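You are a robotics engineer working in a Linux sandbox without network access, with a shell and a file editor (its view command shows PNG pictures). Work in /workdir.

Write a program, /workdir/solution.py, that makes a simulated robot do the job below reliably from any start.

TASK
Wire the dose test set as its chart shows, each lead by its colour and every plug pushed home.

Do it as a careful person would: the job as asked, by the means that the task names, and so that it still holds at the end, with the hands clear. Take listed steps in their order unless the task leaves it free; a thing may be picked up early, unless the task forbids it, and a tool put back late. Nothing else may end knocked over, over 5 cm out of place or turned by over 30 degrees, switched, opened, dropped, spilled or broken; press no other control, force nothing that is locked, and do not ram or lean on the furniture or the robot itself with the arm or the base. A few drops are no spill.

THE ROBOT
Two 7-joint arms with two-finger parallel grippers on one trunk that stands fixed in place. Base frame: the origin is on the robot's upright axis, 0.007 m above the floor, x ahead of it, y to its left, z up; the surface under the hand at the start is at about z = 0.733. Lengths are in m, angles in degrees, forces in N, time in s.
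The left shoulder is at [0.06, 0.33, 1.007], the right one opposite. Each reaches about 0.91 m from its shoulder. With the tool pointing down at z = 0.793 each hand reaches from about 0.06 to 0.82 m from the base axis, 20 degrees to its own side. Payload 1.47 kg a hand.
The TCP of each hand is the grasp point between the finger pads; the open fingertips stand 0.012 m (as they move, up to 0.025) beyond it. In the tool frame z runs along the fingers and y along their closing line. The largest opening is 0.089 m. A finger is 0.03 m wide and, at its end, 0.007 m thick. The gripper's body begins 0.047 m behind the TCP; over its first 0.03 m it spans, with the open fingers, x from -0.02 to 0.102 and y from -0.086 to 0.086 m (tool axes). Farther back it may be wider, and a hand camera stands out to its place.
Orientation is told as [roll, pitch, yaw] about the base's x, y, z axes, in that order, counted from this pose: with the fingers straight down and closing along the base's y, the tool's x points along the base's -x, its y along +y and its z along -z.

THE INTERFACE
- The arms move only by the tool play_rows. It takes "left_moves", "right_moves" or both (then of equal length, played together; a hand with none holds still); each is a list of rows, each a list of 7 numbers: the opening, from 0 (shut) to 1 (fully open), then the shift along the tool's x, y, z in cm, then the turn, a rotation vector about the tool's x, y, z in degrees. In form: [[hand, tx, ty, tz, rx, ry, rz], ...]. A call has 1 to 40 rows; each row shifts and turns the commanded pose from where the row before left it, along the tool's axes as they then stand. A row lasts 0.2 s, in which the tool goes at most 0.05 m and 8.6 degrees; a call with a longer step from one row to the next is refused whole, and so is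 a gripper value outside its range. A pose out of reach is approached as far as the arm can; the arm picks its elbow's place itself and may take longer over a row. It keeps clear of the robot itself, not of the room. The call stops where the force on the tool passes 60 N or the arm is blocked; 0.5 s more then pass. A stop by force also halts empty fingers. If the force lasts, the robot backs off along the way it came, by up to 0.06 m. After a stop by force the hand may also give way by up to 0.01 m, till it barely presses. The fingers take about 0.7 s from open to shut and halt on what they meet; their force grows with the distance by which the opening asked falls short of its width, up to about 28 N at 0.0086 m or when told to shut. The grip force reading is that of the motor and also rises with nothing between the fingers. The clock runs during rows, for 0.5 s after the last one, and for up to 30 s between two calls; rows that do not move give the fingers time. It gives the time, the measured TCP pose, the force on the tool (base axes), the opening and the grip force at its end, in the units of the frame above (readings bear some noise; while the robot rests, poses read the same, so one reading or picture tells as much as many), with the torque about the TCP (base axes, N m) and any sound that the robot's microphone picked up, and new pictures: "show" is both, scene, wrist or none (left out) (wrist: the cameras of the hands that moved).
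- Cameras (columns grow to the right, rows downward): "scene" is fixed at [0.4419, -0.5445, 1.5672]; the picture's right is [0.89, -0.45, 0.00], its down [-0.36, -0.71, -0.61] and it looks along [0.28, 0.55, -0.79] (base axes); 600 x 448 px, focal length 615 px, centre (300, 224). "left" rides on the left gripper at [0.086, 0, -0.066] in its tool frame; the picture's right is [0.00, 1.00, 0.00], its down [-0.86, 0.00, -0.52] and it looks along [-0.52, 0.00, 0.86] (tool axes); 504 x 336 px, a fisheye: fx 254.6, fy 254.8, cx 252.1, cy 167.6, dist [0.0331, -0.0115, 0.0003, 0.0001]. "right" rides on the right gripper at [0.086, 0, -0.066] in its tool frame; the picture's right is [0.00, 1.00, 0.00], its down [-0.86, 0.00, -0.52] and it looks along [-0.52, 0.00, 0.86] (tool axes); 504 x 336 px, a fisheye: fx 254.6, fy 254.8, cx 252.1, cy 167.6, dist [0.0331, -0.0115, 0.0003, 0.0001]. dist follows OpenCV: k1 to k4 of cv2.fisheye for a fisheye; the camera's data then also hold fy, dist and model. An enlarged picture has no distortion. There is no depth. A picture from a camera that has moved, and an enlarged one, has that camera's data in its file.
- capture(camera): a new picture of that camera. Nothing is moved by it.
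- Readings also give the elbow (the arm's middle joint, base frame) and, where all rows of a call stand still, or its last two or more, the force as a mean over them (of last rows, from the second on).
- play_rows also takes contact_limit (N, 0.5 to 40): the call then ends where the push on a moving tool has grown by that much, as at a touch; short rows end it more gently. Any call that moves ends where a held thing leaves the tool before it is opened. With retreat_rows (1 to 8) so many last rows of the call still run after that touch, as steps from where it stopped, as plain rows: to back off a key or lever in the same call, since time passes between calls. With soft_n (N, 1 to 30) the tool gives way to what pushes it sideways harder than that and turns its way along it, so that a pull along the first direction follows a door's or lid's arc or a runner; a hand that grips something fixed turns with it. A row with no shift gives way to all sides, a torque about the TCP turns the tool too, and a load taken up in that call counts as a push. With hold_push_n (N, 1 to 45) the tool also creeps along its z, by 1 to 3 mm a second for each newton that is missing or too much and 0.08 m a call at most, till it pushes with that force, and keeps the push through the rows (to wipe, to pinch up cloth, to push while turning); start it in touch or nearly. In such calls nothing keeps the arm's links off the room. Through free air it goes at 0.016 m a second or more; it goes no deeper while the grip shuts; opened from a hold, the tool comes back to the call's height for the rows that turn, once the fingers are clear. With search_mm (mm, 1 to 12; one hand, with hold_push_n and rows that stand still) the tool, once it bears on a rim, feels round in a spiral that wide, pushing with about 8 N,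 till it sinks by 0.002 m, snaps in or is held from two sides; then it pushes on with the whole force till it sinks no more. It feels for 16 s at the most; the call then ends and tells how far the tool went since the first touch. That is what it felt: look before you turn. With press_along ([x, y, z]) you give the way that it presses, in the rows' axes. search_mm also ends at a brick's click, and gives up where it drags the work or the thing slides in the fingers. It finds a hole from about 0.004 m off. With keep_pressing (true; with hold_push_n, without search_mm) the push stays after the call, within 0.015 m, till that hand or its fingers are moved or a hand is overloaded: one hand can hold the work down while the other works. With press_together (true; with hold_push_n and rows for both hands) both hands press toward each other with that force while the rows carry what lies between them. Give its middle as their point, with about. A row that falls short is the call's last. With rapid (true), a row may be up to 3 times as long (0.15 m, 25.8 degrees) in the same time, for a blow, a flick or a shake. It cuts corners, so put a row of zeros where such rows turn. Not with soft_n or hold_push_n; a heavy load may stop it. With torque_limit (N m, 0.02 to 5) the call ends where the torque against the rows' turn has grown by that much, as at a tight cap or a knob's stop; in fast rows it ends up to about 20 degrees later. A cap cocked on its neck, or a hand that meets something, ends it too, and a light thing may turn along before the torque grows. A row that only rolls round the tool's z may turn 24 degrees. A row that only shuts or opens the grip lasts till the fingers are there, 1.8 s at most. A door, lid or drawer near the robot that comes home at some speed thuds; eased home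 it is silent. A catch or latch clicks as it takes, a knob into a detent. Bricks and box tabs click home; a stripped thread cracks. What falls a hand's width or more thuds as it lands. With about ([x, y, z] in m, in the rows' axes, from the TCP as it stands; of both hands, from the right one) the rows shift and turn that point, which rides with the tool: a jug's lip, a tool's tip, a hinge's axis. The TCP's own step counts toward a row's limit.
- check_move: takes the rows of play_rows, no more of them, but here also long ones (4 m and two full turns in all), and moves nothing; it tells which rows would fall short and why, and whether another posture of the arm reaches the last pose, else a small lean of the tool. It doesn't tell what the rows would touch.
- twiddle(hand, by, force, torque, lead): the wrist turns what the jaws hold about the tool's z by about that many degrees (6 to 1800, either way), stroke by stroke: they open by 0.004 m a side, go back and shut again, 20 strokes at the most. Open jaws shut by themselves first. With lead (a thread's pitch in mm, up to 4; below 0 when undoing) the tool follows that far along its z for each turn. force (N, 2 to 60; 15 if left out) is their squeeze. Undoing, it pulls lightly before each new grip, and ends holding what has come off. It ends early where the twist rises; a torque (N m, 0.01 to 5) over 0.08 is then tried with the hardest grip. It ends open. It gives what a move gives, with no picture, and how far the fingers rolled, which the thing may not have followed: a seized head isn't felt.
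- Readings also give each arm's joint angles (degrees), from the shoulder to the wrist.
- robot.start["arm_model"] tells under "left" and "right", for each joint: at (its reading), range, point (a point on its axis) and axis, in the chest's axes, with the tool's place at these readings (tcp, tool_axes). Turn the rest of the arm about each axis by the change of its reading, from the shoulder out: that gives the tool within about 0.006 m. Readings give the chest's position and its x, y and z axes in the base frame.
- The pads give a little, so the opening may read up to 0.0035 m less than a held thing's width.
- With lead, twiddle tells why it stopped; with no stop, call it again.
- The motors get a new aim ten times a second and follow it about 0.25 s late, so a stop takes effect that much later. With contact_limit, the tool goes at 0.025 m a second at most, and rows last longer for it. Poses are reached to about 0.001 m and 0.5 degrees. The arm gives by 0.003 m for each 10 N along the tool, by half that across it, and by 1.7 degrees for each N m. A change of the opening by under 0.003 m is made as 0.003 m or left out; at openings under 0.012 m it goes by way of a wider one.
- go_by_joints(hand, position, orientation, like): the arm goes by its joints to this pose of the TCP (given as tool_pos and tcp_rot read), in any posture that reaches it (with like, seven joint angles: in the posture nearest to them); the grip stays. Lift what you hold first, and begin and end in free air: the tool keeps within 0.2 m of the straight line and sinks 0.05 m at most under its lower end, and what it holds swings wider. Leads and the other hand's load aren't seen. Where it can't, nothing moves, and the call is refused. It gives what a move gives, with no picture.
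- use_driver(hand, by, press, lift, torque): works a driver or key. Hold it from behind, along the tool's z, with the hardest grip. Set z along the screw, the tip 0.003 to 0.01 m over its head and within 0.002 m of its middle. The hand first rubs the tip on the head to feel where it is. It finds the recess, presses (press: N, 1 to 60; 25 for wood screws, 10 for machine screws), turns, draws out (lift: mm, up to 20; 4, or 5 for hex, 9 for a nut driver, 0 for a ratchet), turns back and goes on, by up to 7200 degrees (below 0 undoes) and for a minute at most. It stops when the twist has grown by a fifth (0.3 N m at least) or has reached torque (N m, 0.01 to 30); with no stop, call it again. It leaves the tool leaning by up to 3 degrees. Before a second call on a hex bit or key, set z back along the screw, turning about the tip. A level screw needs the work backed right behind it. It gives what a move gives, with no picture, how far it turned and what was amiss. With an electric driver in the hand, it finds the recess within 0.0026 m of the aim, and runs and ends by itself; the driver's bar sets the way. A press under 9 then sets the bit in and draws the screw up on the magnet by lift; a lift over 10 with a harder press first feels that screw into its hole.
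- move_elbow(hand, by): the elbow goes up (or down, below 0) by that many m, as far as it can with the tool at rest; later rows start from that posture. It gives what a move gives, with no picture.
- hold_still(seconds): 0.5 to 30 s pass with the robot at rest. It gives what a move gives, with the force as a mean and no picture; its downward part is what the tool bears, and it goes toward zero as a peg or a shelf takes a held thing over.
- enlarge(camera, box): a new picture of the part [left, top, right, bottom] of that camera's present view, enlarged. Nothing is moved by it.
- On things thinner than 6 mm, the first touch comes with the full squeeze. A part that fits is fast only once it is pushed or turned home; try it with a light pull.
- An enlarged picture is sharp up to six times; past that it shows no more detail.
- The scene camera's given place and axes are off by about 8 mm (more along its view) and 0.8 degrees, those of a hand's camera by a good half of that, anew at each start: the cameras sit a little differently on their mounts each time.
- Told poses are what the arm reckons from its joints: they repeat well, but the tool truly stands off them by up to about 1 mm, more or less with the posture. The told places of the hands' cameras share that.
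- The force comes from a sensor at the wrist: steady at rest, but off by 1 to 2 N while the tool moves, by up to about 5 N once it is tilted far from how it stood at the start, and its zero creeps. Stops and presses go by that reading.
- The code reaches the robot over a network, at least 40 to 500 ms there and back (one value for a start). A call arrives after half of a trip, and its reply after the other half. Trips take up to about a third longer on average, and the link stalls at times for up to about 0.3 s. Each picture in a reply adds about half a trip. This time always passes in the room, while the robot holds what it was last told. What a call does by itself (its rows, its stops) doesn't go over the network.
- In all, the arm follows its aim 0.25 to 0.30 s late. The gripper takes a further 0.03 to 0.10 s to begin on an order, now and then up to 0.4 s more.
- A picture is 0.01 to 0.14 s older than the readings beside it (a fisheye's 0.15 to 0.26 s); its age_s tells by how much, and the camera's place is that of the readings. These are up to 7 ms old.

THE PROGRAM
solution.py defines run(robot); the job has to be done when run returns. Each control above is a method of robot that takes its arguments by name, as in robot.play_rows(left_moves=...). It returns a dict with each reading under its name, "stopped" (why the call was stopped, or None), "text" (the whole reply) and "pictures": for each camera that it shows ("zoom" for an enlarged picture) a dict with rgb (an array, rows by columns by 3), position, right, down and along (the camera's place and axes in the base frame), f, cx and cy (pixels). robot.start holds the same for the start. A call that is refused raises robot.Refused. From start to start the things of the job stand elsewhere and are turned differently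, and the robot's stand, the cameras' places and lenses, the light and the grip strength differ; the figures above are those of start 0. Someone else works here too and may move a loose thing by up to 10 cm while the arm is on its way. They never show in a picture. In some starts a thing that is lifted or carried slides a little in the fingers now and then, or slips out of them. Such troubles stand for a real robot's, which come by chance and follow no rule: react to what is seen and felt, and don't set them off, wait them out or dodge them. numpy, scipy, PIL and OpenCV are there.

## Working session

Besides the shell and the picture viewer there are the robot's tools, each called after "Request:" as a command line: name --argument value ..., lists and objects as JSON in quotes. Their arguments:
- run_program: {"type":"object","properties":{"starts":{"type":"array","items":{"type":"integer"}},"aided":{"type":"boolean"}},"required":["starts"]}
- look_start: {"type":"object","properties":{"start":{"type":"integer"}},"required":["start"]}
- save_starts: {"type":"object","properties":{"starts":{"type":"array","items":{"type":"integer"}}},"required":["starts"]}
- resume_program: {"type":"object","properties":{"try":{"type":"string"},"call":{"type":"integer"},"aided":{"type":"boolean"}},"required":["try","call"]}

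Start 0 reads:
time: 0.0
left_tool_pos: [0.4309, 0.1697, 1.0665]
left_tcp_rot: [0.0, 0.0, -0.1]
left_contact_force: [0.0, 0.0, 0.0]
left_moment: [0.0, 0.0, 0.0]
left_opening: 0.0888
left_gripper_force: 0.0
left_joint angles: [52.2, -16.3, -24.8, 115.7, -6.9, 79.2, -150.5]
left_elbow: [0.0549, 0.3719, 1.302]
right_tool_pos: [0.4225, -0.1903, 1.0075]
right_tcp_rot: [0.0, 0.0, -0.2]
right_contact_force: [0.0, 0.0, 0.0]
right_moment: [0.0, 0.0, 0.0]
right_opening: 0.0888
right_gripper_force: 0.0
right_joint angles: [65.9, -22.5, -38.9, 127.2, -14.7, 71.2, -145.9]
right_elbow: [0.0599, -0.411, 1.293]
chest position: [0.0, 0.0, 1.0071]
chest axes: [[1.0, -0.0003, 0.0], [0.0003, 1.0, 0.0], [0.0, 0.0, 1.0]]
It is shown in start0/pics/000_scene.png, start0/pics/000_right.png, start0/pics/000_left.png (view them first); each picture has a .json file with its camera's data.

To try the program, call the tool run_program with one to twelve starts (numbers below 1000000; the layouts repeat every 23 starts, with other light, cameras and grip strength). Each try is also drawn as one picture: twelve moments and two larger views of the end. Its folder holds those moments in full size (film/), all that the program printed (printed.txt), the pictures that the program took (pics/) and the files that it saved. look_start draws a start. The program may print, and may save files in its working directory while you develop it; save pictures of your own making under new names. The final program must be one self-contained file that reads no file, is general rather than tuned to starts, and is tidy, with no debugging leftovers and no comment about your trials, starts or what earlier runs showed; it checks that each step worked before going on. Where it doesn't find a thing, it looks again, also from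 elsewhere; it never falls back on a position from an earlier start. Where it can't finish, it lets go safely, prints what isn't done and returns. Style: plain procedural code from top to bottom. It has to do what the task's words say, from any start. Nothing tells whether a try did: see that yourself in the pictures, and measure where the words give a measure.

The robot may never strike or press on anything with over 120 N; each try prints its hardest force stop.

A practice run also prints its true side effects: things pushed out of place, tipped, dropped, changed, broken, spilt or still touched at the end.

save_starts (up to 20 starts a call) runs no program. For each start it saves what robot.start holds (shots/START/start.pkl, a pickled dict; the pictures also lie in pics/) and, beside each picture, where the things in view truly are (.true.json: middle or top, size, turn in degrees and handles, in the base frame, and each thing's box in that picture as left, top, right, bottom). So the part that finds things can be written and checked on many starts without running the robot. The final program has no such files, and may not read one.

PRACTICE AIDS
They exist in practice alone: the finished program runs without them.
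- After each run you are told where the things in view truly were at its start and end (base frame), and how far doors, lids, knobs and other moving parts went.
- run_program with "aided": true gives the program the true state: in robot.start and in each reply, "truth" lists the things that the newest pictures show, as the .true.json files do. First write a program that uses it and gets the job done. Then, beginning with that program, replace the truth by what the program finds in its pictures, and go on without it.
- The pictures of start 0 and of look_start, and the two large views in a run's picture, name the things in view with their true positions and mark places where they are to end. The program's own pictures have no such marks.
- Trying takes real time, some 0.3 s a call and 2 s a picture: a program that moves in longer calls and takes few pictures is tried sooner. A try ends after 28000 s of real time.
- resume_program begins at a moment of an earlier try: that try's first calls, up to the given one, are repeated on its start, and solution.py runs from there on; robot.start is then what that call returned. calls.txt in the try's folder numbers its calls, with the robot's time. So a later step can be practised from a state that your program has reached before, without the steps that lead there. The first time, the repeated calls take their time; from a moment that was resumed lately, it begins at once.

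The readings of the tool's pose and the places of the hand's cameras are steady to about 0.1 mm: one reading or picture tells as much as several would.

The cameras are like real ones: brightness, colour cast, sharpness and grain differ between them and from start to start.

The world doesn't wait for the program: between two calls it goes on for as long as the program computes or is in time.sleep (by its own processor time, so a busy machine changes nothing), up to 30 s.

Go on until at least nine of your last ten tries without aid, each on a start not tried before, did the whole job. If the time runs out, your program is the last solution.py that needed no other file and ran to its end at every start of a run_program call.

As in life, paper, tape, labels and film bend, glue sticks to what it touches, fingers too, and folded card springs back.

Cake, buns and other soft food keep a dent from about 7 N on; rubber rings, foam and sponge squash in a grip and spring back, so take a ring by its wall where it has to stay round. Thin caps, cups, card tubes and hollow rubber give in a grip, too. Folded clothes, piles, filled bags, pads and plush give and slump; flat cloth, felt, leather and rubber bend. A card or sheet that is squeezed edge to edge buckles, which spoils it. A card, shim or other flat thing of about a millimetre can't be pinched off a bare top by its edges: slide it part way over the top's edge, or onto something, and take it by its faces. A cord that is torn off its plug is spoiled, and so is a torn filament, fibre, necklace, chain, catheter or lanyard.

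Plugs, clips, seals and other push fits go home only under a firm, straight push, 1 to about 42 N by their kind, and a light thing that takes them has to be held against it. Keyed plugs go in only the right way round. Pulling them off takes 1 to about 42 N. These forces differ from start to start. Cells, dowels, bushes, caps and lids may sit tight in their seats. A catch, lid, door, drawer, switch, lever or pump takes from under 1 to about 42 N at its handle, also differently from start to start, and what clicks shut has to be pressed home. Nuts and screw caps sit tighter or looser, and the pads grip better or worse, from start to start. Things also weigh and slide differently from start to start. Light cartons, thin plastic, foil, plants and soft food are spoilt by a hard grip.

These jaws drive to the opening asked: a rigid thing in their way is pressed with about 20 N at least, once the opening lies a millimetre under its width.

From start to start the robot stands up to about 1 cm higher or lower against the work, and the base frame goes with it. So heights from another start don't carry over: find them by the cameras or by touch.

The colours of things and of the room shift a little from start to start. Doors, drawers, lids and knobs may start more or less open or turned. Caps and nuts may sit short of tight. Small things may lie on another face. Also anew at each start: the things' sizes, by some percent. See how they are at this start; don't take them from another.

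```bash
cd /workdir; ls -laR . | head -50; cat start0/pics/*.json
```

```text
.:
total 16
drwxr-xr-x  4 agent agent 4096 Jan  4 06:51 .
drwxr-xr-x 22 root  root  4096 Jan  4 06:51 ..
drwxr-xr-x  2 agent agent 4096 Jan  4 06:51 pics
drwxr-xr-x  3 agent agent 4096 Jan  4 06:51 start0

./pics:
total 8
drwxr-xr-x 2 agent agent 4096 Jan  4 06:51 .
drwxr-xr-x 4 agent agent 4096 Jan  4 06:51 ..

./start0:
total 12
drwxr-xr-x 3 agent agent 4096 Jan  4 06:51 .
drwxr-xr-x 4 agent agent 4096 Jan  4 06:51 ..
drwxr-xr-x 2 agent agent 4096 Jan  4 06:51 pics

./start0/pics:
total 932
drwxr-xr-x 2 agent agent   4096 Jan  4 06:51 .
drwxr-xr-x 3 agent agent   4096 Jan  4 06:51 ..
-rw-r--r-- 1 agent agent    272 Jan  1  1970 000_left.json
-rw-r--r-- 1 agent agent 228437 Jan  1  1970 000_left.png
-rw-r--r-- 1 agent agent    273 Jan  1  1970 000_right.json
-rw-r--r-- 1 agent agent 242814 Jan  1  1970 000_right.png
-rw-r--r-- 1 agent agent    199 Jan  1  1970 000_scene.json
-rw-r--r-- 1 agent agent 458099 Jan  1  1970 000_scene.png
{"position": [0.3446, 0.169, 1.1327], "right": [0.0018, 1.0, -0.0002], "down": [0.8555, -0.0016, 0.5178], "along": [0.5178, -0.0011, -0.8555], "f": 254.6, "cx": 252.1, "cy": 167.6, "fy": 254.8, "dist": [0.0331, -0.0115, 0.0003, 0.0001], "model": "fisheye", "age_s": 0.176}{"position": [0.3364, -0.1892, 1.0734], "right": [0.0031, 1.0, 0.0001], "down": [0.8561, -0.0027, 0.5168], "along": [0.5168, -0.0015, -0.8561], "f": 254.6, "cx": 252.1, "cy": 167.6, "fy": 254.8, "dist": [0.0331, -0.0115, 0.0003, 0.0001], "model": "fisheye", "age_s": 0.208}{"position": [0.4419, -0.5445, 1.5672], "right": [0.8919, -0.4523, 0.0], "down": [-0.3579, -0.7056, -0.6116], "along": [0.2766, 0.5454, -0.7912], "f": 615.4, "cx": 300.0, "cy": 224.0, "age_s": 0.071}
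```

View /workdir/start0/pics/000_scene.png

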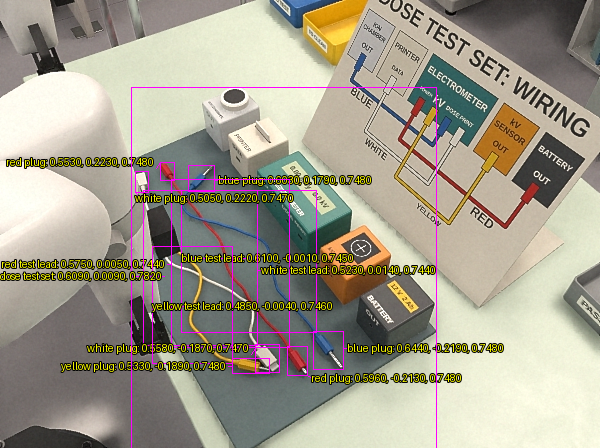

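View /workdir/start0/pics/000_right.png

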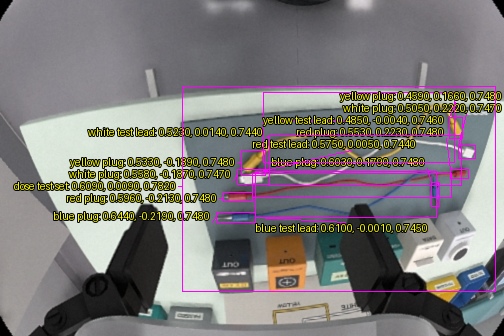

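View /workdir/start0/pics/000_left.png

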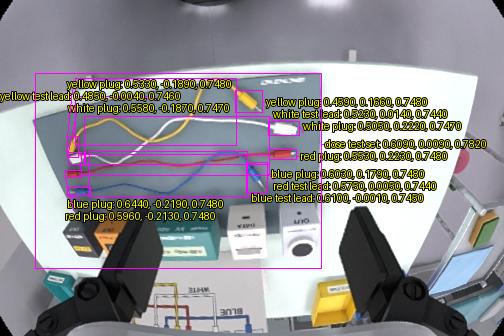

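Request:
save_starts --starts '[0,1,2,3,4,5,6,7,8,9,10,11]'

```text
shots/0: start.pkl, pics/000_scene.true.json, pics/000_right.true.json, pics/000_left.true.json
shots/1: start.pkl, pics/000_scene.true.json, pics/000_right.true.json, pics/000_left.true.json
shots/2: start.pkl, pics/000_scene.true.json, pics/000_right.true.json, pics/000_left.true.json
shots/3: start.pkl, pics/000_scene.true.json, pics/000_right.true.json, pics/000_left.true.json
shots/4: start.pkl, pics/000_scene.true.json, pics/000_right.true.json, pics/000_left.true.json
shots/5: start.pkl, pics/000_scene.true.json, pics/000_right.true.json, pics/000_left.true.json
shots/6: start.pkl, pics/000_scene.true.json, pics/000_right.true.json, pics/000_left.true.json
shots/7: start.pkl, pics/000_scene.true.json, pics/000_right.true.json, pics/000_left.true.json
shots/8: start.pkl, pics/000_scene.true.json, pics/000_right.true.json, pics/000_left.true.json
shots/9: start.pkl, pics/000_scene.true.json, pics/000_right.true.json, pics/000_left.true.json
shots/10: start.pkl, pics/000_scene.true.json, pics/000_right.true.json, pics/000_left.true.json
shots/11: start.pkl, pics/000_scene.true.json, pics/000_right.true.json, pics/000_left.true.json
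```

```bash
cd /workdir; nproc; free -g; python3 -c "import cv2,scipy,numpy;print(cv2.__version__,scipy.__version__,numpy.__version__)"; pip list 2>/dev/null | head -80; fc-list | head
```

```text
2
               total        used        free      shared  buff/cache   available
Mem:               3           0           3           0           0           3
Swap:              0           0           0
4.12.0 1.16.1 2.3.5bash: fc-list: command not found
```

Request:
save_starts --starts '[12,13,14,15,16,17,18,19,20,21,22]'

```text
shots/12: start.pkl, pics/000_scene.true.json, pics/000_right.true.json, pics/000_left.true.json
shots/13: start.pkl, pics/000_scene.true.json, pics/000_right.true.json, pics/000_left.true.json
shots/14: start.pkl, pics/000_scene.true.json, pics/000_right.true.json, pics/000_left.true.json
shots/15: start.pkl, pics/000_scene.true.json, pics/000_right.true.json, pics/000_left.true.json
shots/16: start.pkl, pics/000_scene.true.json, pics/000_right.true.json, pics/000_left.true.json
shots/17: start.pkl, pics/000_scene.true.json, pics/000_right.true.json, pics/000_left.true.json
shots/18: start.pkl, pics/000_scene.true.json, pics/000_right.true.json, pics/000_left.true.json
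shots/19: start.pkl, pics/000_scene.true.json, pics/000_right.true.json, pics/000_left.true.json
shots/20: start.pkl, pics/000_scene.true.json, pics/000_right.true.json, pics/000_left.true.json
shots/21: start.pkl, pics/000_scene.true.json, pics/000_right.true.json, pics/000_left.true.json
shots/22: start.pkl, pics/000_scene.true.json, pics/000_right.true.json, pics/000_left.true.json
```

```bash
cd /workdir; ls shots/0 shots/0/pics; cat shots/0/pics/000_scene.true.json; echo; python3 -c "
import pickle
d=pickle.load(open('shots/0/start.pkl','rb'))
for k,v in d.items():
    if k!='pictures': print(k,v)
    else:
        for c,p in v.items(): print(c,{a:(b if a!='rgb' else b.shape) for a,b in p.items()})
"; python3 -V; python3 -c "help('modules')" 2>/dev/null | head -80; which gcc g++ cc
```

```text
shots/0:
pics
start.pkl

shots/0/pics:
000_left.json
000_left.png
000_left.true.json
000_right.json
000_right.png
000_right.true.json
000_scene.json
000_scene.png
000_scene.true.json
{"time_s": 0.0, "things": [{"name": "blue test lead", "centre": [0.61, -0.001, 0.745], "corners": [[0.575, 0.162, 0.749], [0.556, 0.149, 0.747], [0.64, -0.186, 0.748], [0.64, -0.186, 0.748]], "top_z": 0.749, "box": [181, 190, 316, 332]}, {"name": "blue plug", "centre": [0.603, 0.179, 0.748], "size": [0.014, 0.014, 0.07], "yaw": -58.0, "tilt": 89, "foot_top_z": [0.74, 0.757], "box": [188, 165, 214, 191]}, {"name": "blue plug", "centre": [0.644, -0.219, 0.748], "size": [0.014, 0.014, 0.07], "yaw": -174.0, "tilt": 90, "foot_top_z": [0.741, 0.755], "box": [313, 331, 343, 369]}, {"name": "red test lead", "centre": [0.575, 0.005, 0.744], "corners": [[0.555, 0.201, 0.748], [0.555, 0.201, 0.748], [0.594, -0.19, 0.748], [0.594, -0.19, 0.748]], "top_z": 0.748, "box": [171, 179, 289, 347]}, {"name": "red plug",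 "centre": [0.553, 0.223, 0.748], "size": [0.014, 0.014, 0.049], "yaw": 6.0, "tilt": 90, "foot_top_z": [0.741, 0.755], "box": [160, 162, 174, 180]}, {"name": "red plug", "centre": [0.596, -0.213, 0.748], "size": [0.014, 0.014, 0.049], "yaw": -174.0, "tilt": 90, "foot_top_z": [0.741, 0.755], "box": [287, 346, 307, 375]}, {"name": "white test lead", "centre": [0.523, 0.014, 0.744], "corners": [[0.502, 0.2, 0.747], [0.502, 0.2, 0.747], [0.554, -0.165, 0.747], [0.554, -0.165, 0.747]], "top_z": 0.747, "box": [143, 190, 257, 345]}, {"name": "white plug", "centre": [0.505, 0.222, 0.747], "size": [0.018, 0.012, 0.049], "yaw": -9.0, "tilt": 90, "foot_top_z": [0.741, 0.753], "box": [135, 171, 148, 192]}, {"name": "white plug", "centre": [0.558, -0.187, 0.747], "size": [0.018, 0.012, 0.049], "yaw": -169.0, "tilt": 90, "foot_top_z": [0.741, 0.753], "box": [255, 344, 279, 372]}, {"name": "yellow test lead", "centre": [0.485, -0.004, 0.746], "corners": [[0.443, 0.147, 0.748], [0.428, 0.129, 0.745], [0.514, -0.173, 0.748], [0.514, -0.173, 0.748]], "top_z": 0.748, "box": [152, 246, 232, 363]}, {"name": "yellow plug", "centre": [0.459, 0.166, 0.748], "size": [0.014, 0.014, 0.054], "yaw": -40.0, "tilt": 90, "foot_top_z": [0.741, 0.756]}, {"name": "yellow plug", "centre": [0.533, -0.189, 0.748], "size": [0.014, 0.014, 0.054], "yaw": -131.0, "tilt": 90, "foot_top_z": [0.741, 0.756], "box": [232, 358, 269, 373]}, {"name": "dose test set", "centre": [0.609, 0.009, 0.782], "size": [0.578, 0.339, 0.098], "yaw": -84.0, "tilt": 0, "foot_top_z": [0.733, 0.831], "box": [131, 87, 436, 448]}]}
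stopped None
text time: 0.0
left_tool_pos: [0.4309, 0.1697, 1.0665]
left_tcp_rot: [0.0, 0.0, -0.1]
left_contact_force: [0.0, 0.0, 0.0]
left_moment: [0.0, 0.0, 0.0]
left_opening: 0.0888
left_gripper_force: 0.0
left_joint angles: [52.2, -16.3, -24.8, 115.7, -6.9, 79.2, -150.5]
left_elbow: [0.0549, 0.3719, 1.302]
right_tool_pos: [0.4225, -0.1903, 1.0075]
right_tcp_rot: [0.0, 0.0, -0.2]
right_contact_force: [0.0, 0.0, 0.0]
right_moment: [0.0, 0.0, 0.0]
right_opening: 0.0888
right_gripper_force: 0.0
right_joint angles: [65.9, -22.5, -38.9, 127.2, -14.7, 71.2, -145.9]
right_elbow: [0.0599, -0.411, 1.293]
chest position: [0.0, 0.0, 1.0071]
chest axes: [[1.0, -0.0003, 0.0], [0.0003, 1.0, 0.0], [0.0, 0.0, 1.0]]
time 0.0
left_tool_pos [0.4309, 0.1697, 1.0665]
left_tcp_rot [0.0, 0.0, -0.1]
left_contact_force [0.0, 0.0, 0.0]
left_moment [0.0, 0.0, 0.0]
left_opening 0.0888
left_gripper_force 0.0
left_joint angles [52.2, -16.3, -24.8, 115.7, -6.9, 79.2, -150.5]
left_elbow [0.0549, 0.3719, 1.302]
right_tool_pos [0.4225, -0.1903, 1.0075]
right_tcp_rot [0.0, 0.0, -0.2]
right_contact_force [0.0, 0.0, 0.0]
right_moment [0.0, 0.0, 0.0]
right_opening 0.0888
right_gripper_force 0.0
right_joint angles [65.9, -22.5, -38.9, 127.2, -14.7, 71.2, -145.9]
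right_elbow [0.0599, -0.411, 1.293]
chest position [0.0, 0.0, 1.0071]
chest axes [[1.0, -0.0003, 0.0], [0.0003, 1.0, 0.0], [0.0, 0.0, 1.0]]
scene {'position': array([ 0.4419, -0.5445,  1.5672]), 'right': array([ 0.8919, -0.4523,  0.    ]), 'down': array([-0.3579, -0.7056, -0.6116]), 'along': array([ 0.2766,  0.5454, -0.7912]), 'f': 615.4, 'cx': 300.0, 'cy': 224.0, 'age_s': 0.071, 'rgb': (448, 600, 3)}
right {'position': array([ 0.3364, -0.1892,  1.0734]), 'right': array([3.1e-03, 1.0e+00, 1.0e-04]), 'down': array([ 0.8561, -0.0027,  0.5168]), 'along': array([ 0.5168, -0.0015, -0.8561]), 'f': 254.6, 'cx': 252.1, 'cy': 167.6, 'fy': 254.8, 'dist': array([ 0.0331, -0.0115,  0.0003,  0.0001]), 'model': 'fisheye', 'age_s': 0.208, 'rgb': (336, 504, 3)}
left {'position': array([0.3446, 0.169 , 1.1327]), 'right': array([ 1.8e-03,  1.0e+00, -2.0e-04]), 'down': array([ 0.8555, -0.0016,  0.5178]), 'along': array([ 0.5178, -0.0011, -0.8555]), 'f': 254.6, 'cx': 252.1, 'cy': 167.6, 'fy': 254.8, 'dist': array([ 0.0331, -0.0115,  0.0003,  0.0001]), 'model': 'fisheye', 'age_s': 0.176, 'rgb': (336, 504, 3)}
arm_model {'left': {'at': [52.2, -16.34, -24.81, 115.7, -6.9, 79.25, -150.47], 'range': [[-175.0, 175.0], [-116.0, 118.0], [-175.0, 175.0], [-3.0, 181.0], [-175.0, 175.0], [-95.0, 178.0], [-175.0, 175.0]], 'point': [[0.06, 0.33, 0.0], [0.06, 0.33, 0.0], [0.0095, 0.3951, 0.2812], [0.0549, 0.3725, 0.2946], [0.3646, 0.2075, 0.3065], [0.3646, 0.2075, 0.3065], [0.4308, 0.17, 0.2095]], 'axis': [[0.0, 0.0, -1.0], [0.7901, 0.6129, 0.0], [0.1725, -0.2223, -0.9596], [0.4704, 0.8745, -0.118], [-0.8546, 0.4848, 0.186], [0.4934, 0.8698, 0.0], [-0.0006, 0.0003, 1.0]], 'slides': [False, False, False, False, False, False, False], 'tcp': [0.4309, 0.1699, 0.0597], 'tool_axes': [[-1.0, 0.0006, -0.0006], [0.0006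, 1.0, -0.0003], [0.0006, -0.0003, -1.0]]}, 'right': {'at': [65.93, -22.48, -38.93, 127.22, -14.68, 71.24, -145.85], 'range': [[-175.0, 175.0], [-116.0, 118.0], [-175.0, 175.0], [-3.0, 181.0], [-175.0, 175.0], [-95.0, 178.0], [-175.0, 175.0]], 'point': [[0.06, -0.33, 0.0], [0.06, -0.33, 0.0], [0.0143, -0.4323, 0.2707], [0.0598, -0.4113, 0.2864], [0.3596, -0.2327, 0.247], [0.3596, -0.2327, 0.247], [0.4225, -0.1902, 0.15]], 'axis': [[0.0, 0.0, 1.0], [-0.913, 0.4079, 0.0], [-0.156, -0.3491, 0.924], [-0.4734, 0.8475, 0.2403], [0.7847, 0.5296, -0.3221], [-0.5593, 0.8289, 0.0004], [-0.0006, 0.0, -1.0]], 'slides': [False, False, False, False, False, False, False], 'tcp': [0.4224, -0.1902, 0.0002], 'tool_axes': [[-1.0, 0.0024, 0.0006], [0.0024, 1.0, 0.0], [-0.0006, 0.0, -1.0]]}}
Python 3.13.15

Please wait a moment while I gather a list of all available modules...

OpenGL              _stat               fcntl               readline
PIL                 _statistics         filecmp             reprlib
__future__          _string             fileinput           resource
__hello__           _strptime           fnmatch             rlcompleter
__phello__          _struct             fractions           robot_link
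_abc                _suggestions        fsspec              runpy
_aix_support        _symtable           ftplib              sched
_android_support    _sysconfig          functools           scipy
_apple_support      _sysconfigdata__linux_x86_64-linux-gnu gc                  secrets
_ast                _testbuffer         genericpath         select
_asyncio            _testcapi           getopt              selectors
_bisect             _testclinic         getpass             shelve
_blake2             _testclinic_limited gettext             shlex
_bz2                _testexternalinspection glfw                shutil
_codecs             _testimportmultiple glob                signal
_codecs_cn          _testinternalcapi   graphlib            site
_codecs_hk          _testlimitedcapi    grp                 smtplib
_codecs_iso2022     _testmultiphase     gzip                socket
_codecs_jp          _testsinglephase    hashlib             socketserver
_codecs_kr          _thread             heapq               sqlite3
_codecs_tw          _threading_local    hmac                sre_compile
_collections        _tokenize           html                sre_constants
_collections_abc    _tracemalloc        http                sre_parse
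_colorize           _typing             idlelib             ssl
_compat_pickle      _uuid               imaplib             stat
_compression        _warnings           importlib           statistics
_contextvars        _weakref            importlib_resources string
_csv                _weakrefset         inspect             stringprep
_ctypes             _xxtestfuzz         io                  struct
_ctypes_test        _zoneinfo           ipaddress           subprocess
_curses             abc                 itertools           symtable
_curses_panel       absl                json                sys
_datetime           antigravity         keyword             sysconfig
_dbm                argparse            linecache           syslog
_decimal            array               locale              tabnanny
_elementtree        ast                 logging             tarfile
_functools          asyncio             lzma                tempfile
_gdbm               atexit              mailbox             termios
_hashlib            base64              marshal             test
_heapq              bdb                 math                textwrap
_imp                binascii            mimetypes           this
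_interpchannels     bisect              mmap                threading
_interpqueues       builtins            modulefinder        time
_interpreters       bz2                 mujoco              timeit
_io                 cProfile            multiprocessing     tkinter
_ios_support        calendar            netrc               token
_json               cmath               ntpath              tokenize
_locale             cmd                 nturl2path          tomllib
_lsprof             code                numbers             trace
_lzma               codecs              numpy               traceback
_markupbase         codeop              opcode              tracemalloc
_md5                collections         operator            tty
_multibytecodec     colorsys            optparse            turtle
_multiprocessing    compileall          os                  turtledemo
_opcode             concurrent          pathlib             types
_opcode_metadata    configparser        pdb                 typing
_operator           contextlib          pickle              typing_extensions
_osx_support        contextvars         pickletools         unicodedata
_pickle             copy                pkgutil             unittest
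_posixshmem         copyreg             platform            urllib
_posixsubprocess    csv                 plistlib            uuid
_py_abc             ctypes              poplib              venv
_pydatetime         curses              posix               warnings
_pydecimal          cv2                 posixpath           wave
_pyio               dataclasses         pprint              weakref
_pylong             datetime            profile             webbrowser
_pyrepl             dbm                 pstats              wsgiref
_queue              decimal             pty                 xml
_random             difflib             pwd                 xmlrpc
_sha1               dis                 py_compile          xxlimited
_sha2               doctest             pyclbr              xxlimited_35
_sha3               email               pydoc               xxsubtype
_signal             encodings           pydoc_data          zipapp
_sitebuiltins       ensurepip           pyexpat             zipfile
_socket             enum                queue               zipimport
_sqlite3            errno               quopri              zipp
_sre                etils               random              zlibwhich: no gcc in (/usr/local/sbin:/usr/local/bin:/usr/sbin:/usr/bin:/sbin:/bin)
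which: no g++ in (/usr/local/sbin:/usr/local/bin:/usr/sbin:/usr/bin:/sbin:/bin)
which: no cc in (/usr/local/sbin:/usr/local/bin:/usr/sbin:/usr/bin:/sbin:/bin)
```

```bash
cd /workdir; mkdir -p dev view; cat > dev/mont.py <<'E'
import sys,cv2,numpy as np
def mont(files,out,cols=3,scale=1.0,labels=True):
    ims=[cv2.imread(f) if isinstance(f,str) else f for f in files]
    ims=[cv2.resize(i,None,fx=scale,fy=scale,interpolation=cv2.INTER_CUBIC if scale>1 else cv2.INTER_AREA) for i in ims]
    h=max(i.shape[0] for i in ims);w=max(i.shape[1] for i in ims)
    rows=(len(ims)+cols-1)//cols
    M=np.zeros((rows*h,cols*w,3),np.uint8)
    for k,i in enumerate(ims):
        r,c=divmod(k,cols);M[r*h:r*h+i.shape[0],c*w:c*w+i.shape[1]]=i
        if labels and isinstance(files[k],str): cv2.putText(M,files[k][-28:],(c*w+3,r*h+12),0,0.4,(255,0,255),1)
    cv2.imwrite(out,M)
if __name__=='__main__':
    mont(sys.argv[4:],sys.argv[1],int(sys.argv[2]),float(sys.argv[3]))
E
python3 dev/mont.py view/a.png 3 1 shots/{0,1,2,3,4,5,6,7,8}/pics/000_scene.png;python3 dev/mont.py view/b.png 3 1 shots/{0,1,2,3,4,5,6,7,8}/pics/000_left.png
```

```text
(no output)
```

View /workdir/view/a.png

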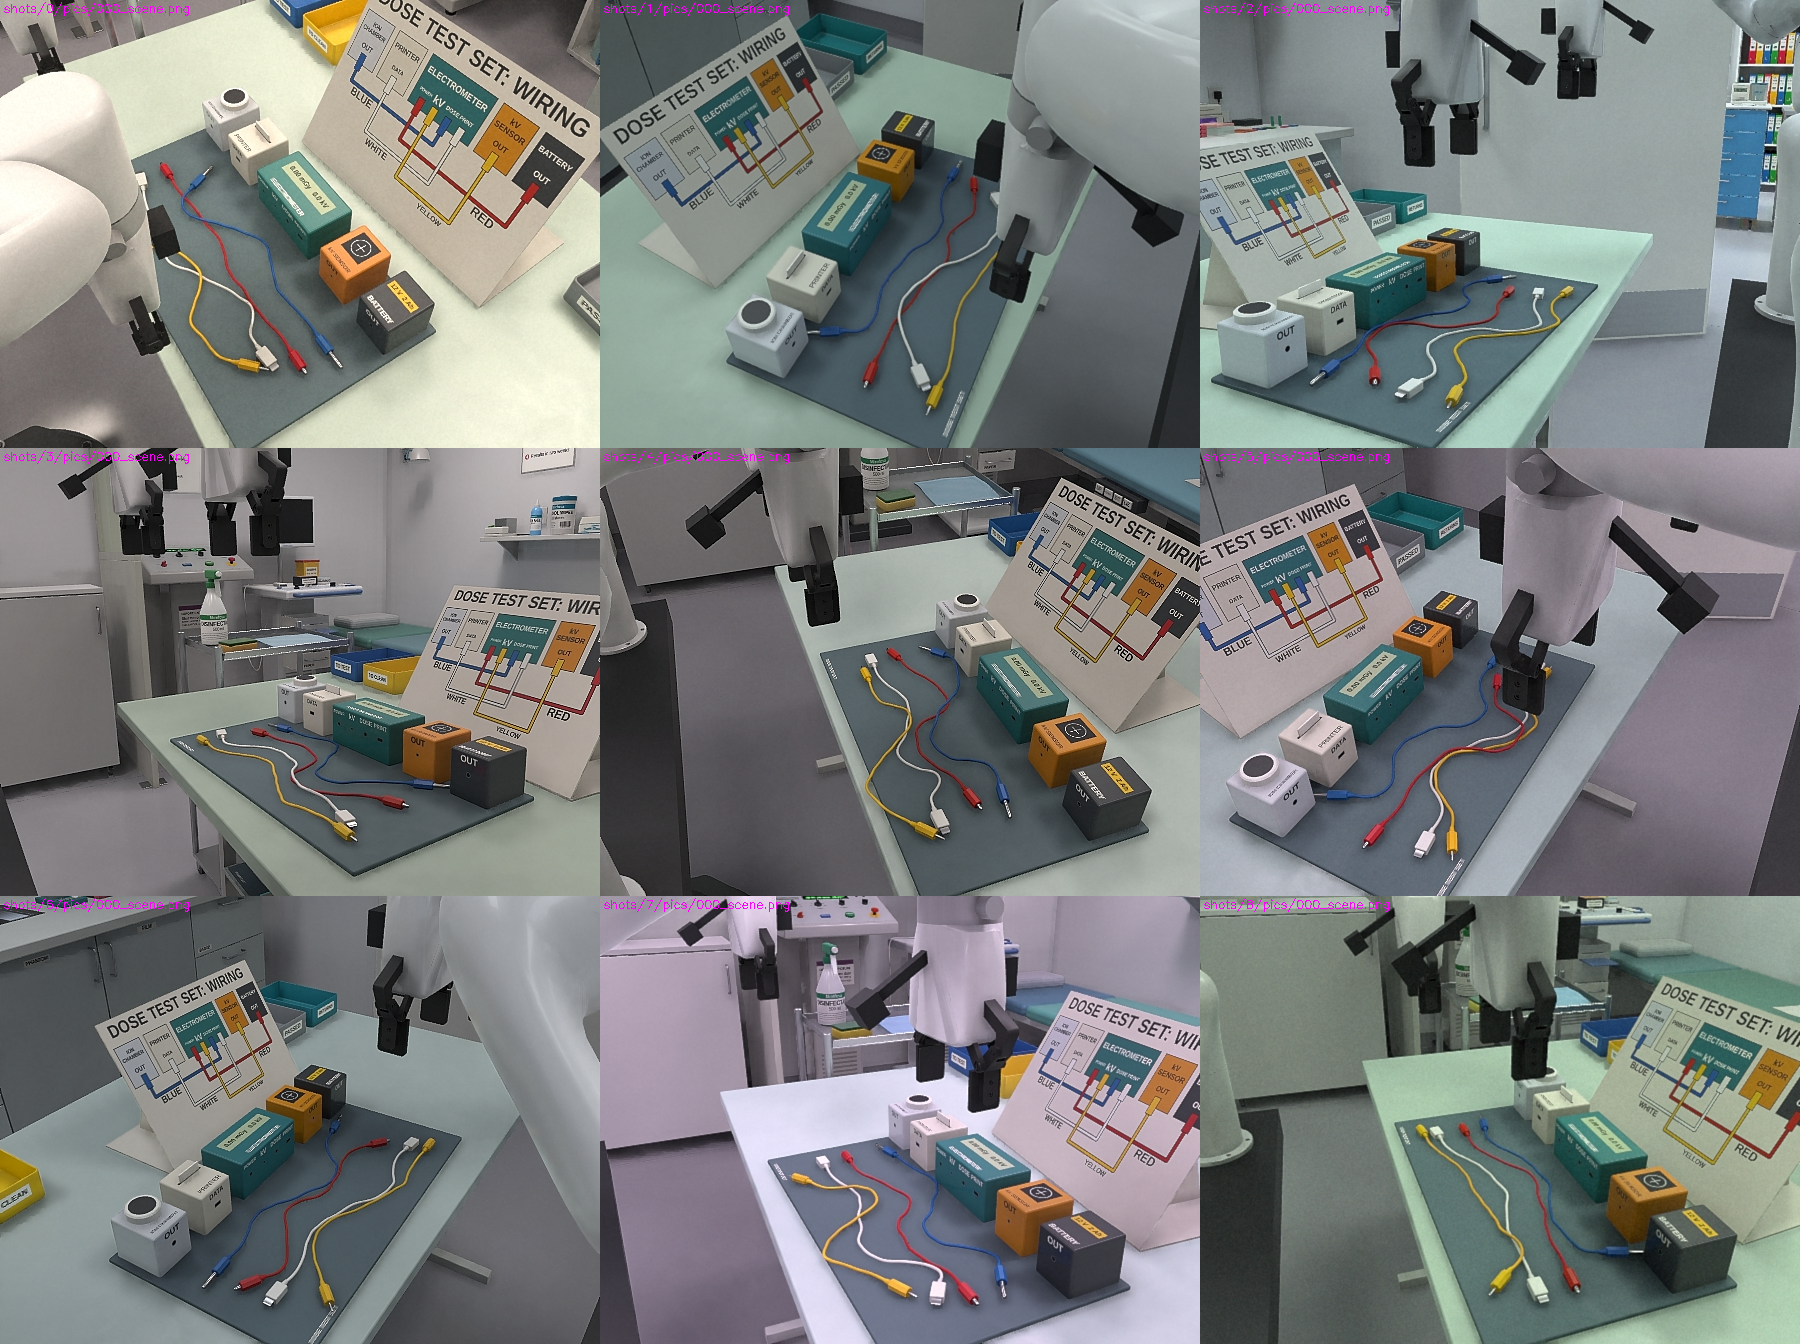

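View /workdir/view/b.png

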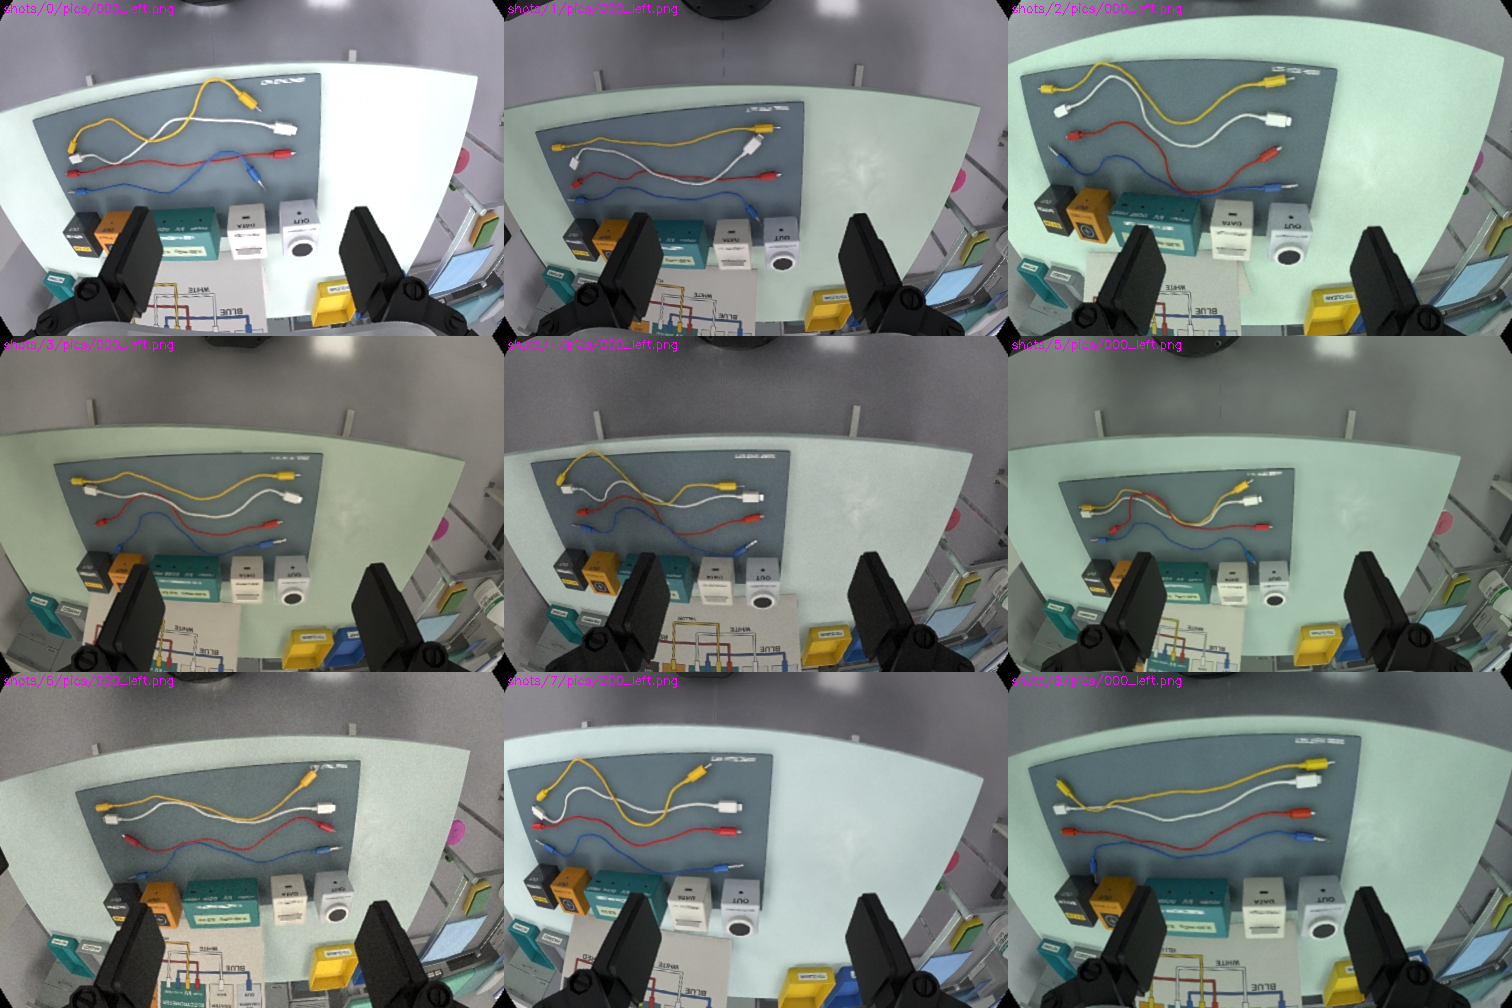

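```bash
cd /workdir; python3 dev/mont.py view/a.png 4 0.8 shots/{9..22}/pics/000_scene.png;python3 dev/mont.py view/b.png 4 0.9 shots/{9..22}/pics/000_right.png
python3 - <<'E'
import json,pickle
for s in range(23):
    T={}
    for c in ['scene','left','right']:
        for t in json.load(open(f'shots/{s}/pics/000_{c}.true.json'))['things']:
            T[(t['name'],tuple(t['centre']))]=t
    d=pickle.load(open(f'shots/{s}/start.pkl','rb'))
    o=[]
    for k,t in sorted(T.items()):
        if 'plug' in k[0]: o.append(f"{k[0][0]}({t['centre'][0]:.2f},{t['centre'][1]:.2f},{t['yaw']:.0f})")
        elif 'set' in k[0]: S=t
    sz={k[0][0]:t['size'] for k,t in T.items() if 'plug' in k[0]}
    print(s,S['centre'],S['size'],S['yaw'],S['foot_top_z'],' '.join(o)); print('     ',sz, set(k[0] for k in T if 'plug' not in k[0] and 'lead' not in k[0]))
E
```

```text
0 [0.609, 0.009, 0.782] [0.578, 0.339, 0.098] -84.0 [0.733, 0.831] b(0.60,0.18,-58) b(0.64,-0.22,-174) r(0.55,0.22,6) r(0.60,-0.21,-174) w(0.51,0.22,-9) w(0.56,-0.19,-169) y(0.46,0.17,-40) y(0.53,-0.19,-131)
      {'b': [0.014, 0.014, 0.07], 'r': [0.014, 0.014, 0.049], 'w': [0.018, 0.012, 0.049], 'y': [0.014, 0.014, 0.054]} {'dose test set'}
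1 [0.586, -0.074, 0.788] [0.575, 0.337, 0.097] -87.0 [0.739, 0.836] b(0.61,-0.30,-177) b(0.64,0.12,-58) r(0.54,0.14,10) r(0.56,-0.28,-153) w(0.48,0.12,50) w(0.51,-0.26,-133) y(0.45,0.14,4) y(0.47,-0.30,-177)
      {'b': [0.014, 0.014, 0.069], 'r': [0.014, 0.014, 0.049], 'w': [0.018, 0.012, 0.049], 'y': [0.014, 0.014, 0.054]} {'dose test set'}
2 [0.548, -0.046, 0.792] [0.536, 0.314, 0.091] -94.0 [0.746, 0.837] b(0.54,-0.24,133) b(0.59,0.16,6) r(0.50,-0.19,-176) r(0.54,0.14,34) w(0.45,-0.20,-168) w(0.48,0.15,-7) y(0.41,-0.23,171) y(0.43,0.15,11)
      {'b': [0.013, 0.013, 0.065], 'r': [0.013, 0.013, 0.046], 'w': [0.017, 0.011, 0.045], 'y': [0.013, 0.013, 0.05]} {'dose test set'}
3 [0.608, -0.087, 0.794] [0.544, 0.319, 0.092] -90.0 [0.748, 0.84] b(0.64,0.10,16) b(0.67,-0.26,-141) r(0.59,0.10,18) r(0.59,-0.27,-160) w(0.51,-0.27,169) w(0.53,0.13,-18) y(0.49,0.12,2) y(0.49,-0.30,176)
      {'b': [0.013, 0.013, 0.066], 'r': [0.013, 0.013, 0.046], 'w': [0.017, 0.011, 0.046], 'y': [0.013, 0.013, 0.051]} {'dose test set'}
4 [0.608, -0.087, 0.794] [0.544, 0.319, 0.092] -90.0 [0.748, 0.84] b(0.61,-0.33,166) b(0.65,0.05,41) r(0.57,-0.31,-171) r(0.58,0.06,16) w(0.51,-0.33,180) w(0.53,0.06,0) y(0.48,-0.35,-141) y(0.51,0.02,0)
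      {'b': [0.014, 0.014, 0.069], 'r': [0.014, 0.014, 0.049], 'w': [0.018, 0.012, 0.048], 'y': [0.014, 0.014, 0.053]} set()
5 [0.608, -0.087, 0.794] [0.544, 0.319, 0.092] -90.0 [0.748, 0.84] b(0.65,-0.13,-176) b(0.70,0.25,-61) r(0.61,0.27,2) r(0.62,-0.07,-154) w(0.54,0.25,9) w(0.57,-0.14,-178) y(0.51,0.23,33) y(0.56,-0.13,178)
      {'b': [0.013, 0.013, 0.065], 'r': [0.013, 0.013, 0.046], 'w': [0.017, 0.011, 0.045], 'y': [0.013, 0.013, 0.05]} set()
6 [0.612, 0.13, 0.782] [0.57, 0.334, 0.096] -86.0 [0.734, 0.83] b(0.61,0.36,9) b(0.68,-0.06,-164) r(0.56,0.35,-24) r(0.58,-0.05,146) w(0.52,0.34,4) w(0.53,-0.08,177) y(0.46,0.30,50) y(0.50,-0.10,-177)
      {'b': [0.014, 0.014, 0.069], 'r': [0.014, 0.014, 0.049], 'w': [0.018, 0.012, 0.048], 'y': [0.014, 0.014, 0.053]} {'dose test set'}
7 [0.559, -0.059, 0.787] [0.542, 0.317, 0.092] -93.0 [0.741, 0.833] b(0.57,-0.26,150) b(0.61,0.14,11) r(0.52,-0.26,177) r(0.54,0.15,-3) w(0.49,-0.24,143) w(0.49,0.15,-3) y(0.43,0.11,32) y(0.45,-0.22,-157)
      {'b': [0.013, 0.013, 0.065], 'r': [0.013, 0.013, 0.046], 'w': [0.017, 0.011, 0.046], 'y': [0.013, 0.013, 0.05]} {'dose test set'}
8 [0.553, 0.06, 0.781] [0.575, 0.337, 0.097] -88.0 [0.733, 0.83] b(0.54,0.28,-9) b(0.61,-0.13,-108) r(0.49,0.26,3) r(0.52,-0.16,176) w(0.44,0.27,8) w(0.48,-0.16,180) y(0.42,0.28,9) y(0.44,-0.14,131)
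      {'b': [0.014, 0.014, 0.069], 'r': [0.014, 0.014, 0.049], 'w': [0.018, 0.012, 0.049], 'y': [0.014, 0.014, 0.054]} {'dose test set'}
9 [0.564, 0.05, 0.791] [0.566, 0.332, 0.096] -87.0 [0.744, 0.839] b(0.57,0.26,-7) b(0.59,-0.17,-179) r(0.52,0.26,5) r(0.55,-0.16,176) w(0.41,0.24,16) w(0.49,-0.17,-179) y(0.43,-0.14,-178) y(0.43,0.26,6)
      {'b': [0.014, 0.014, 0.068], 'r': [0.014, 0.014, 0.048], 'w': [0.018, 0.012, 0.048], 'y': [0.014, 0.014, 0.053]} {'dose test set'}
10 [0.55, 0.094, 0.782] [0.542, 0.318, 0.092] -82.0 [0.736, 0.828] b(0.53,0.31,8) b(0.63,-0.09,-159) r(0.51,0.28,32) r(0.55,-0.09,-148) w(0.46,0.27,14) w(0.52,-0.11,-161) y(0.42,0.27,21) y(0.47,-0.11,173)
      {'b': [0.013, 0.013, 0.065], 'r': [0.013, 0.013, 0.046], 'w': [0.017, 0.011, 0.046], 'y': [0.013, 0.013, 0.05]} {'dose test set'}
11 [0.64, 0.163, 0.781] [0.538, 0.316, 0.091] -85.0 [0.735, 0.826] b(0.63,0.38,8) b(0.67,-0.02,-167) r(0.60,0.35,31) r(0.62,-0.02,162) w(0.54,0.33,-1) w(0.58,-0.03,-124) y(0.50,0.36,5) y(0.54,-0.05,-174)
      {'b': [0.013, 0.013, 0.065], 'r': [0.013, 0.013, 0.046], 'w': [0.017, 0.011, 0.045], 'y': [0.013, 0.013, 0.05]} {'dose test set'}
12 [0.565, 0.068, 0.787] [0.564, 0.33, 0.095] -87.0 [0.739, 0.835] b(0.55,0.28,-5) b(0.62,-0.12,-140) r(0.52,0.28,1) r(0.56,-0.11,-165) w(0.48,0.25,27) w(0.50,-0.13,-124) y(0.42,0.23,44) y(0.45,-0.15,-177)
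      {'b': [0.013, 0.013, 0.068], 'r': [0.013, 0.013, 0.048], 'w': [0.017, 0.012, 0.048], 'y': [0.013, 0.013, 0.052]} {'dose test set'}
13 [0.565, 0.068, 0.787] [0.564, 0.33, 0.095] -87.0 [0.739, 0.835] b(0.64,-0.22,-173) b(0.66,0.18,-54) r(0.55,0.19,9) r(0.58,-0.18,-151) w(0.53,0.20,2) w(0.55,-0.19,-157) y(0.48,-0.19,-179) y(0.48,0.20,6)
      {'b': [0.013, 0.013, 0.066], 'r': [0.013, 0.013, 0.047], 'w': [0.017, 0.011, 0.046], 'y': [0.013, 0.013, 0.051]} set()
14 [0.565, 0.068, 0.787] [0.564, 0.33, 0.095] -87.0 [0.739, 0.835] b(0.66,0.24,31) b(0.69,-0.12,-147) r(0.60,0.23,16) r(0.61,-0.14,-147) w(0.56,0.23,19) w(0.57,-0.14,-158) y(0.54,0.23,6) y(0.55,-0.15,-170)
      {'b': [0.013, 0.013, 0.066], 'r': [0.013, 0.013, 0.047], 'w': [0.017, 0.011, 0.047], 'y': [0.013, 0.013, 0.051]} set()
15 [0.526, -0.118, 0.792] [0.574, 0.336, 0.097] -88.0 [0.744, 0.841] b(0.53,0.13,-14) b(0.56,-0.31,-166) r(0.46,0.09,3) r(0.53,-0.33,-159) w(0.44,0.10,2) w(0.47,-0.32,-178) y(0.39,0.07,48) y(0.40,-0.31,-147)
      {'b': [0.014, 0.014, 0.069], 'r': [0.014, 0.014, 0.049], 'w': [0.018, 0.012, 0.048], 'y': [0.014, 0.014, 0.053]} {'wiring chart', 'dose test set'}
16 [0.526, -0.118, 0.792] [0.574, 0.336, 0.097] -88.0 [0.744, 0.841] b(0.64,-0.07,178) b(0.65,0.37,-44) r(0.57,0.33,46) r(0.61,-0.02,-130) w(0.52,-0.02,178) w(0.54,0.38,-1) y(0.49,0.38,2) y(0.50,-0.06,-178)
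      {'b': [0.014, 0.014, 0.069], 'r': [0.014, 0.014, 0.049], 'w': [0.018, 0.012, 0.049], 'y': [0.014, 0.014, 0.054]} set()
17 [0.523, -0.06, 0.79] [0.537, 0.315, 0.091] -89.0 [0.745, 0.836] b(0.53,-0.24,-120) b(0.55,0.09,-37) r(0.49,0.14,0) r(0.49,-0.27,-175) w(0.44,0.12,-10) w(0.45,-0.27,-175) y(0.41,-0.22,-157) y(0.41,0.10,7)
      {'b': [0.013, 0.013, 0.065], 'r': [0.013, 0.013, 0.046], 'w': [0.017, 0.011, 0.045], 'y': [0.013, 0.013, 0.05]} {'dose test set'}
18 [0.523, -0.06, 0.79] [0.537, 0.315, 0.091] -89.0 [0.745, 0.836] b(0.59,-0.17,119) b(0.68,0.18,-15) r(0.55,-0.21,171) r(0.64,0.20,1) w(0.51,-0.17,-176) w(0.61,0.22,-43) y(0.45,-0.14,-156) y(0.53,0.22,-23)
      {'b': [0.014, 0.014, 0.07], 'r': [0.014, 0.014, 0.049], 'w': [0.018, 0.012, 0.049], 'y': [0.014, 0.014, 0.054]} set()
19 [0.59, -0.037, 0.786] [0.578, 0.339, 0.098] -96.0 [0.737, 0.834] b(0.60,-0.24,-152) b(0.65,0.17,4) r(0.53,-0.25,174) r(0.58,0.18,-6) w(0.51,-0.25,-157) w(0.53,0.14,12) y(0.42,-0.23,167) y(0.47,0.19,-36)
      {'b': [0.014, 0.014, 0.07], 'r': [0.014, 0.014, 0.049], 'w': [0.018, 0.012, 0.049], 'y': [0.014, 0.014, 0.054]} {'dose test set'}
20 [0.613, -0.009, 0.795] [0.567, 0.332, 0.096] -88.0 [0.747, 0.843] b(0.64,0.20,-36) b(0.65,-0.21,-169) r(0.57,0.22,-7) r(0.58,-0.19,171) w(0.51,0.18,18) w(0.55,-0.21,-158) y(0.48,0.20,-5) y(0.50,-0.19,170)
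      {'b': [0.014, 0.014, 0.068], 'r': [0.014, 0.014, 0.048], 'w': [0.018, 0.012, 0.048], 'y': [0.014, 0.014, 0.053]} {'dose test set'}
21 [0.642, 0.064, 0.78] [0.559, 0.328, 0.095] -94.0 [0.732, 0.827] b(0.64,-0.16,176) b(0.67,0.28,-4) r(0.62,-0.15,-170) r(0.62,0.25,11) w(0.55,-0.11,-179) w(0.56,0.27,31) y(0.51,-0.13,-151) y(0.53,0.29,-4)
      {'b': [0.013, 0.013, 0.068], 'r': [0.013, 0.013, 0.048], 'w': [0.017, 0.012, 0.047], 'y': [0.013, 0.013, 0.052]} {'dose test set'}
22 [0.544, -0.142, 0.784] [0.574, 0.337, 0.097] -94.0 [0.735, 0.832] b(0.57,-0.35,-143) b(0.58,0.07,-14) r(0.50,-0.33,-177) r(0.50,0.07,-14) w(0.45,0.08,-16) w(0.47,-0.33,171) y(0.38,-0.33,-176) y(0.43,0.09,-3)
      {'b': [0.014, 0.014, 0.069], 'r': [0.014, 0.014, 0.049], 'w': [0.018, 0.012, 0.048], 'y': [0.014, 0.014, 0.053]} {'dose test set'}
```

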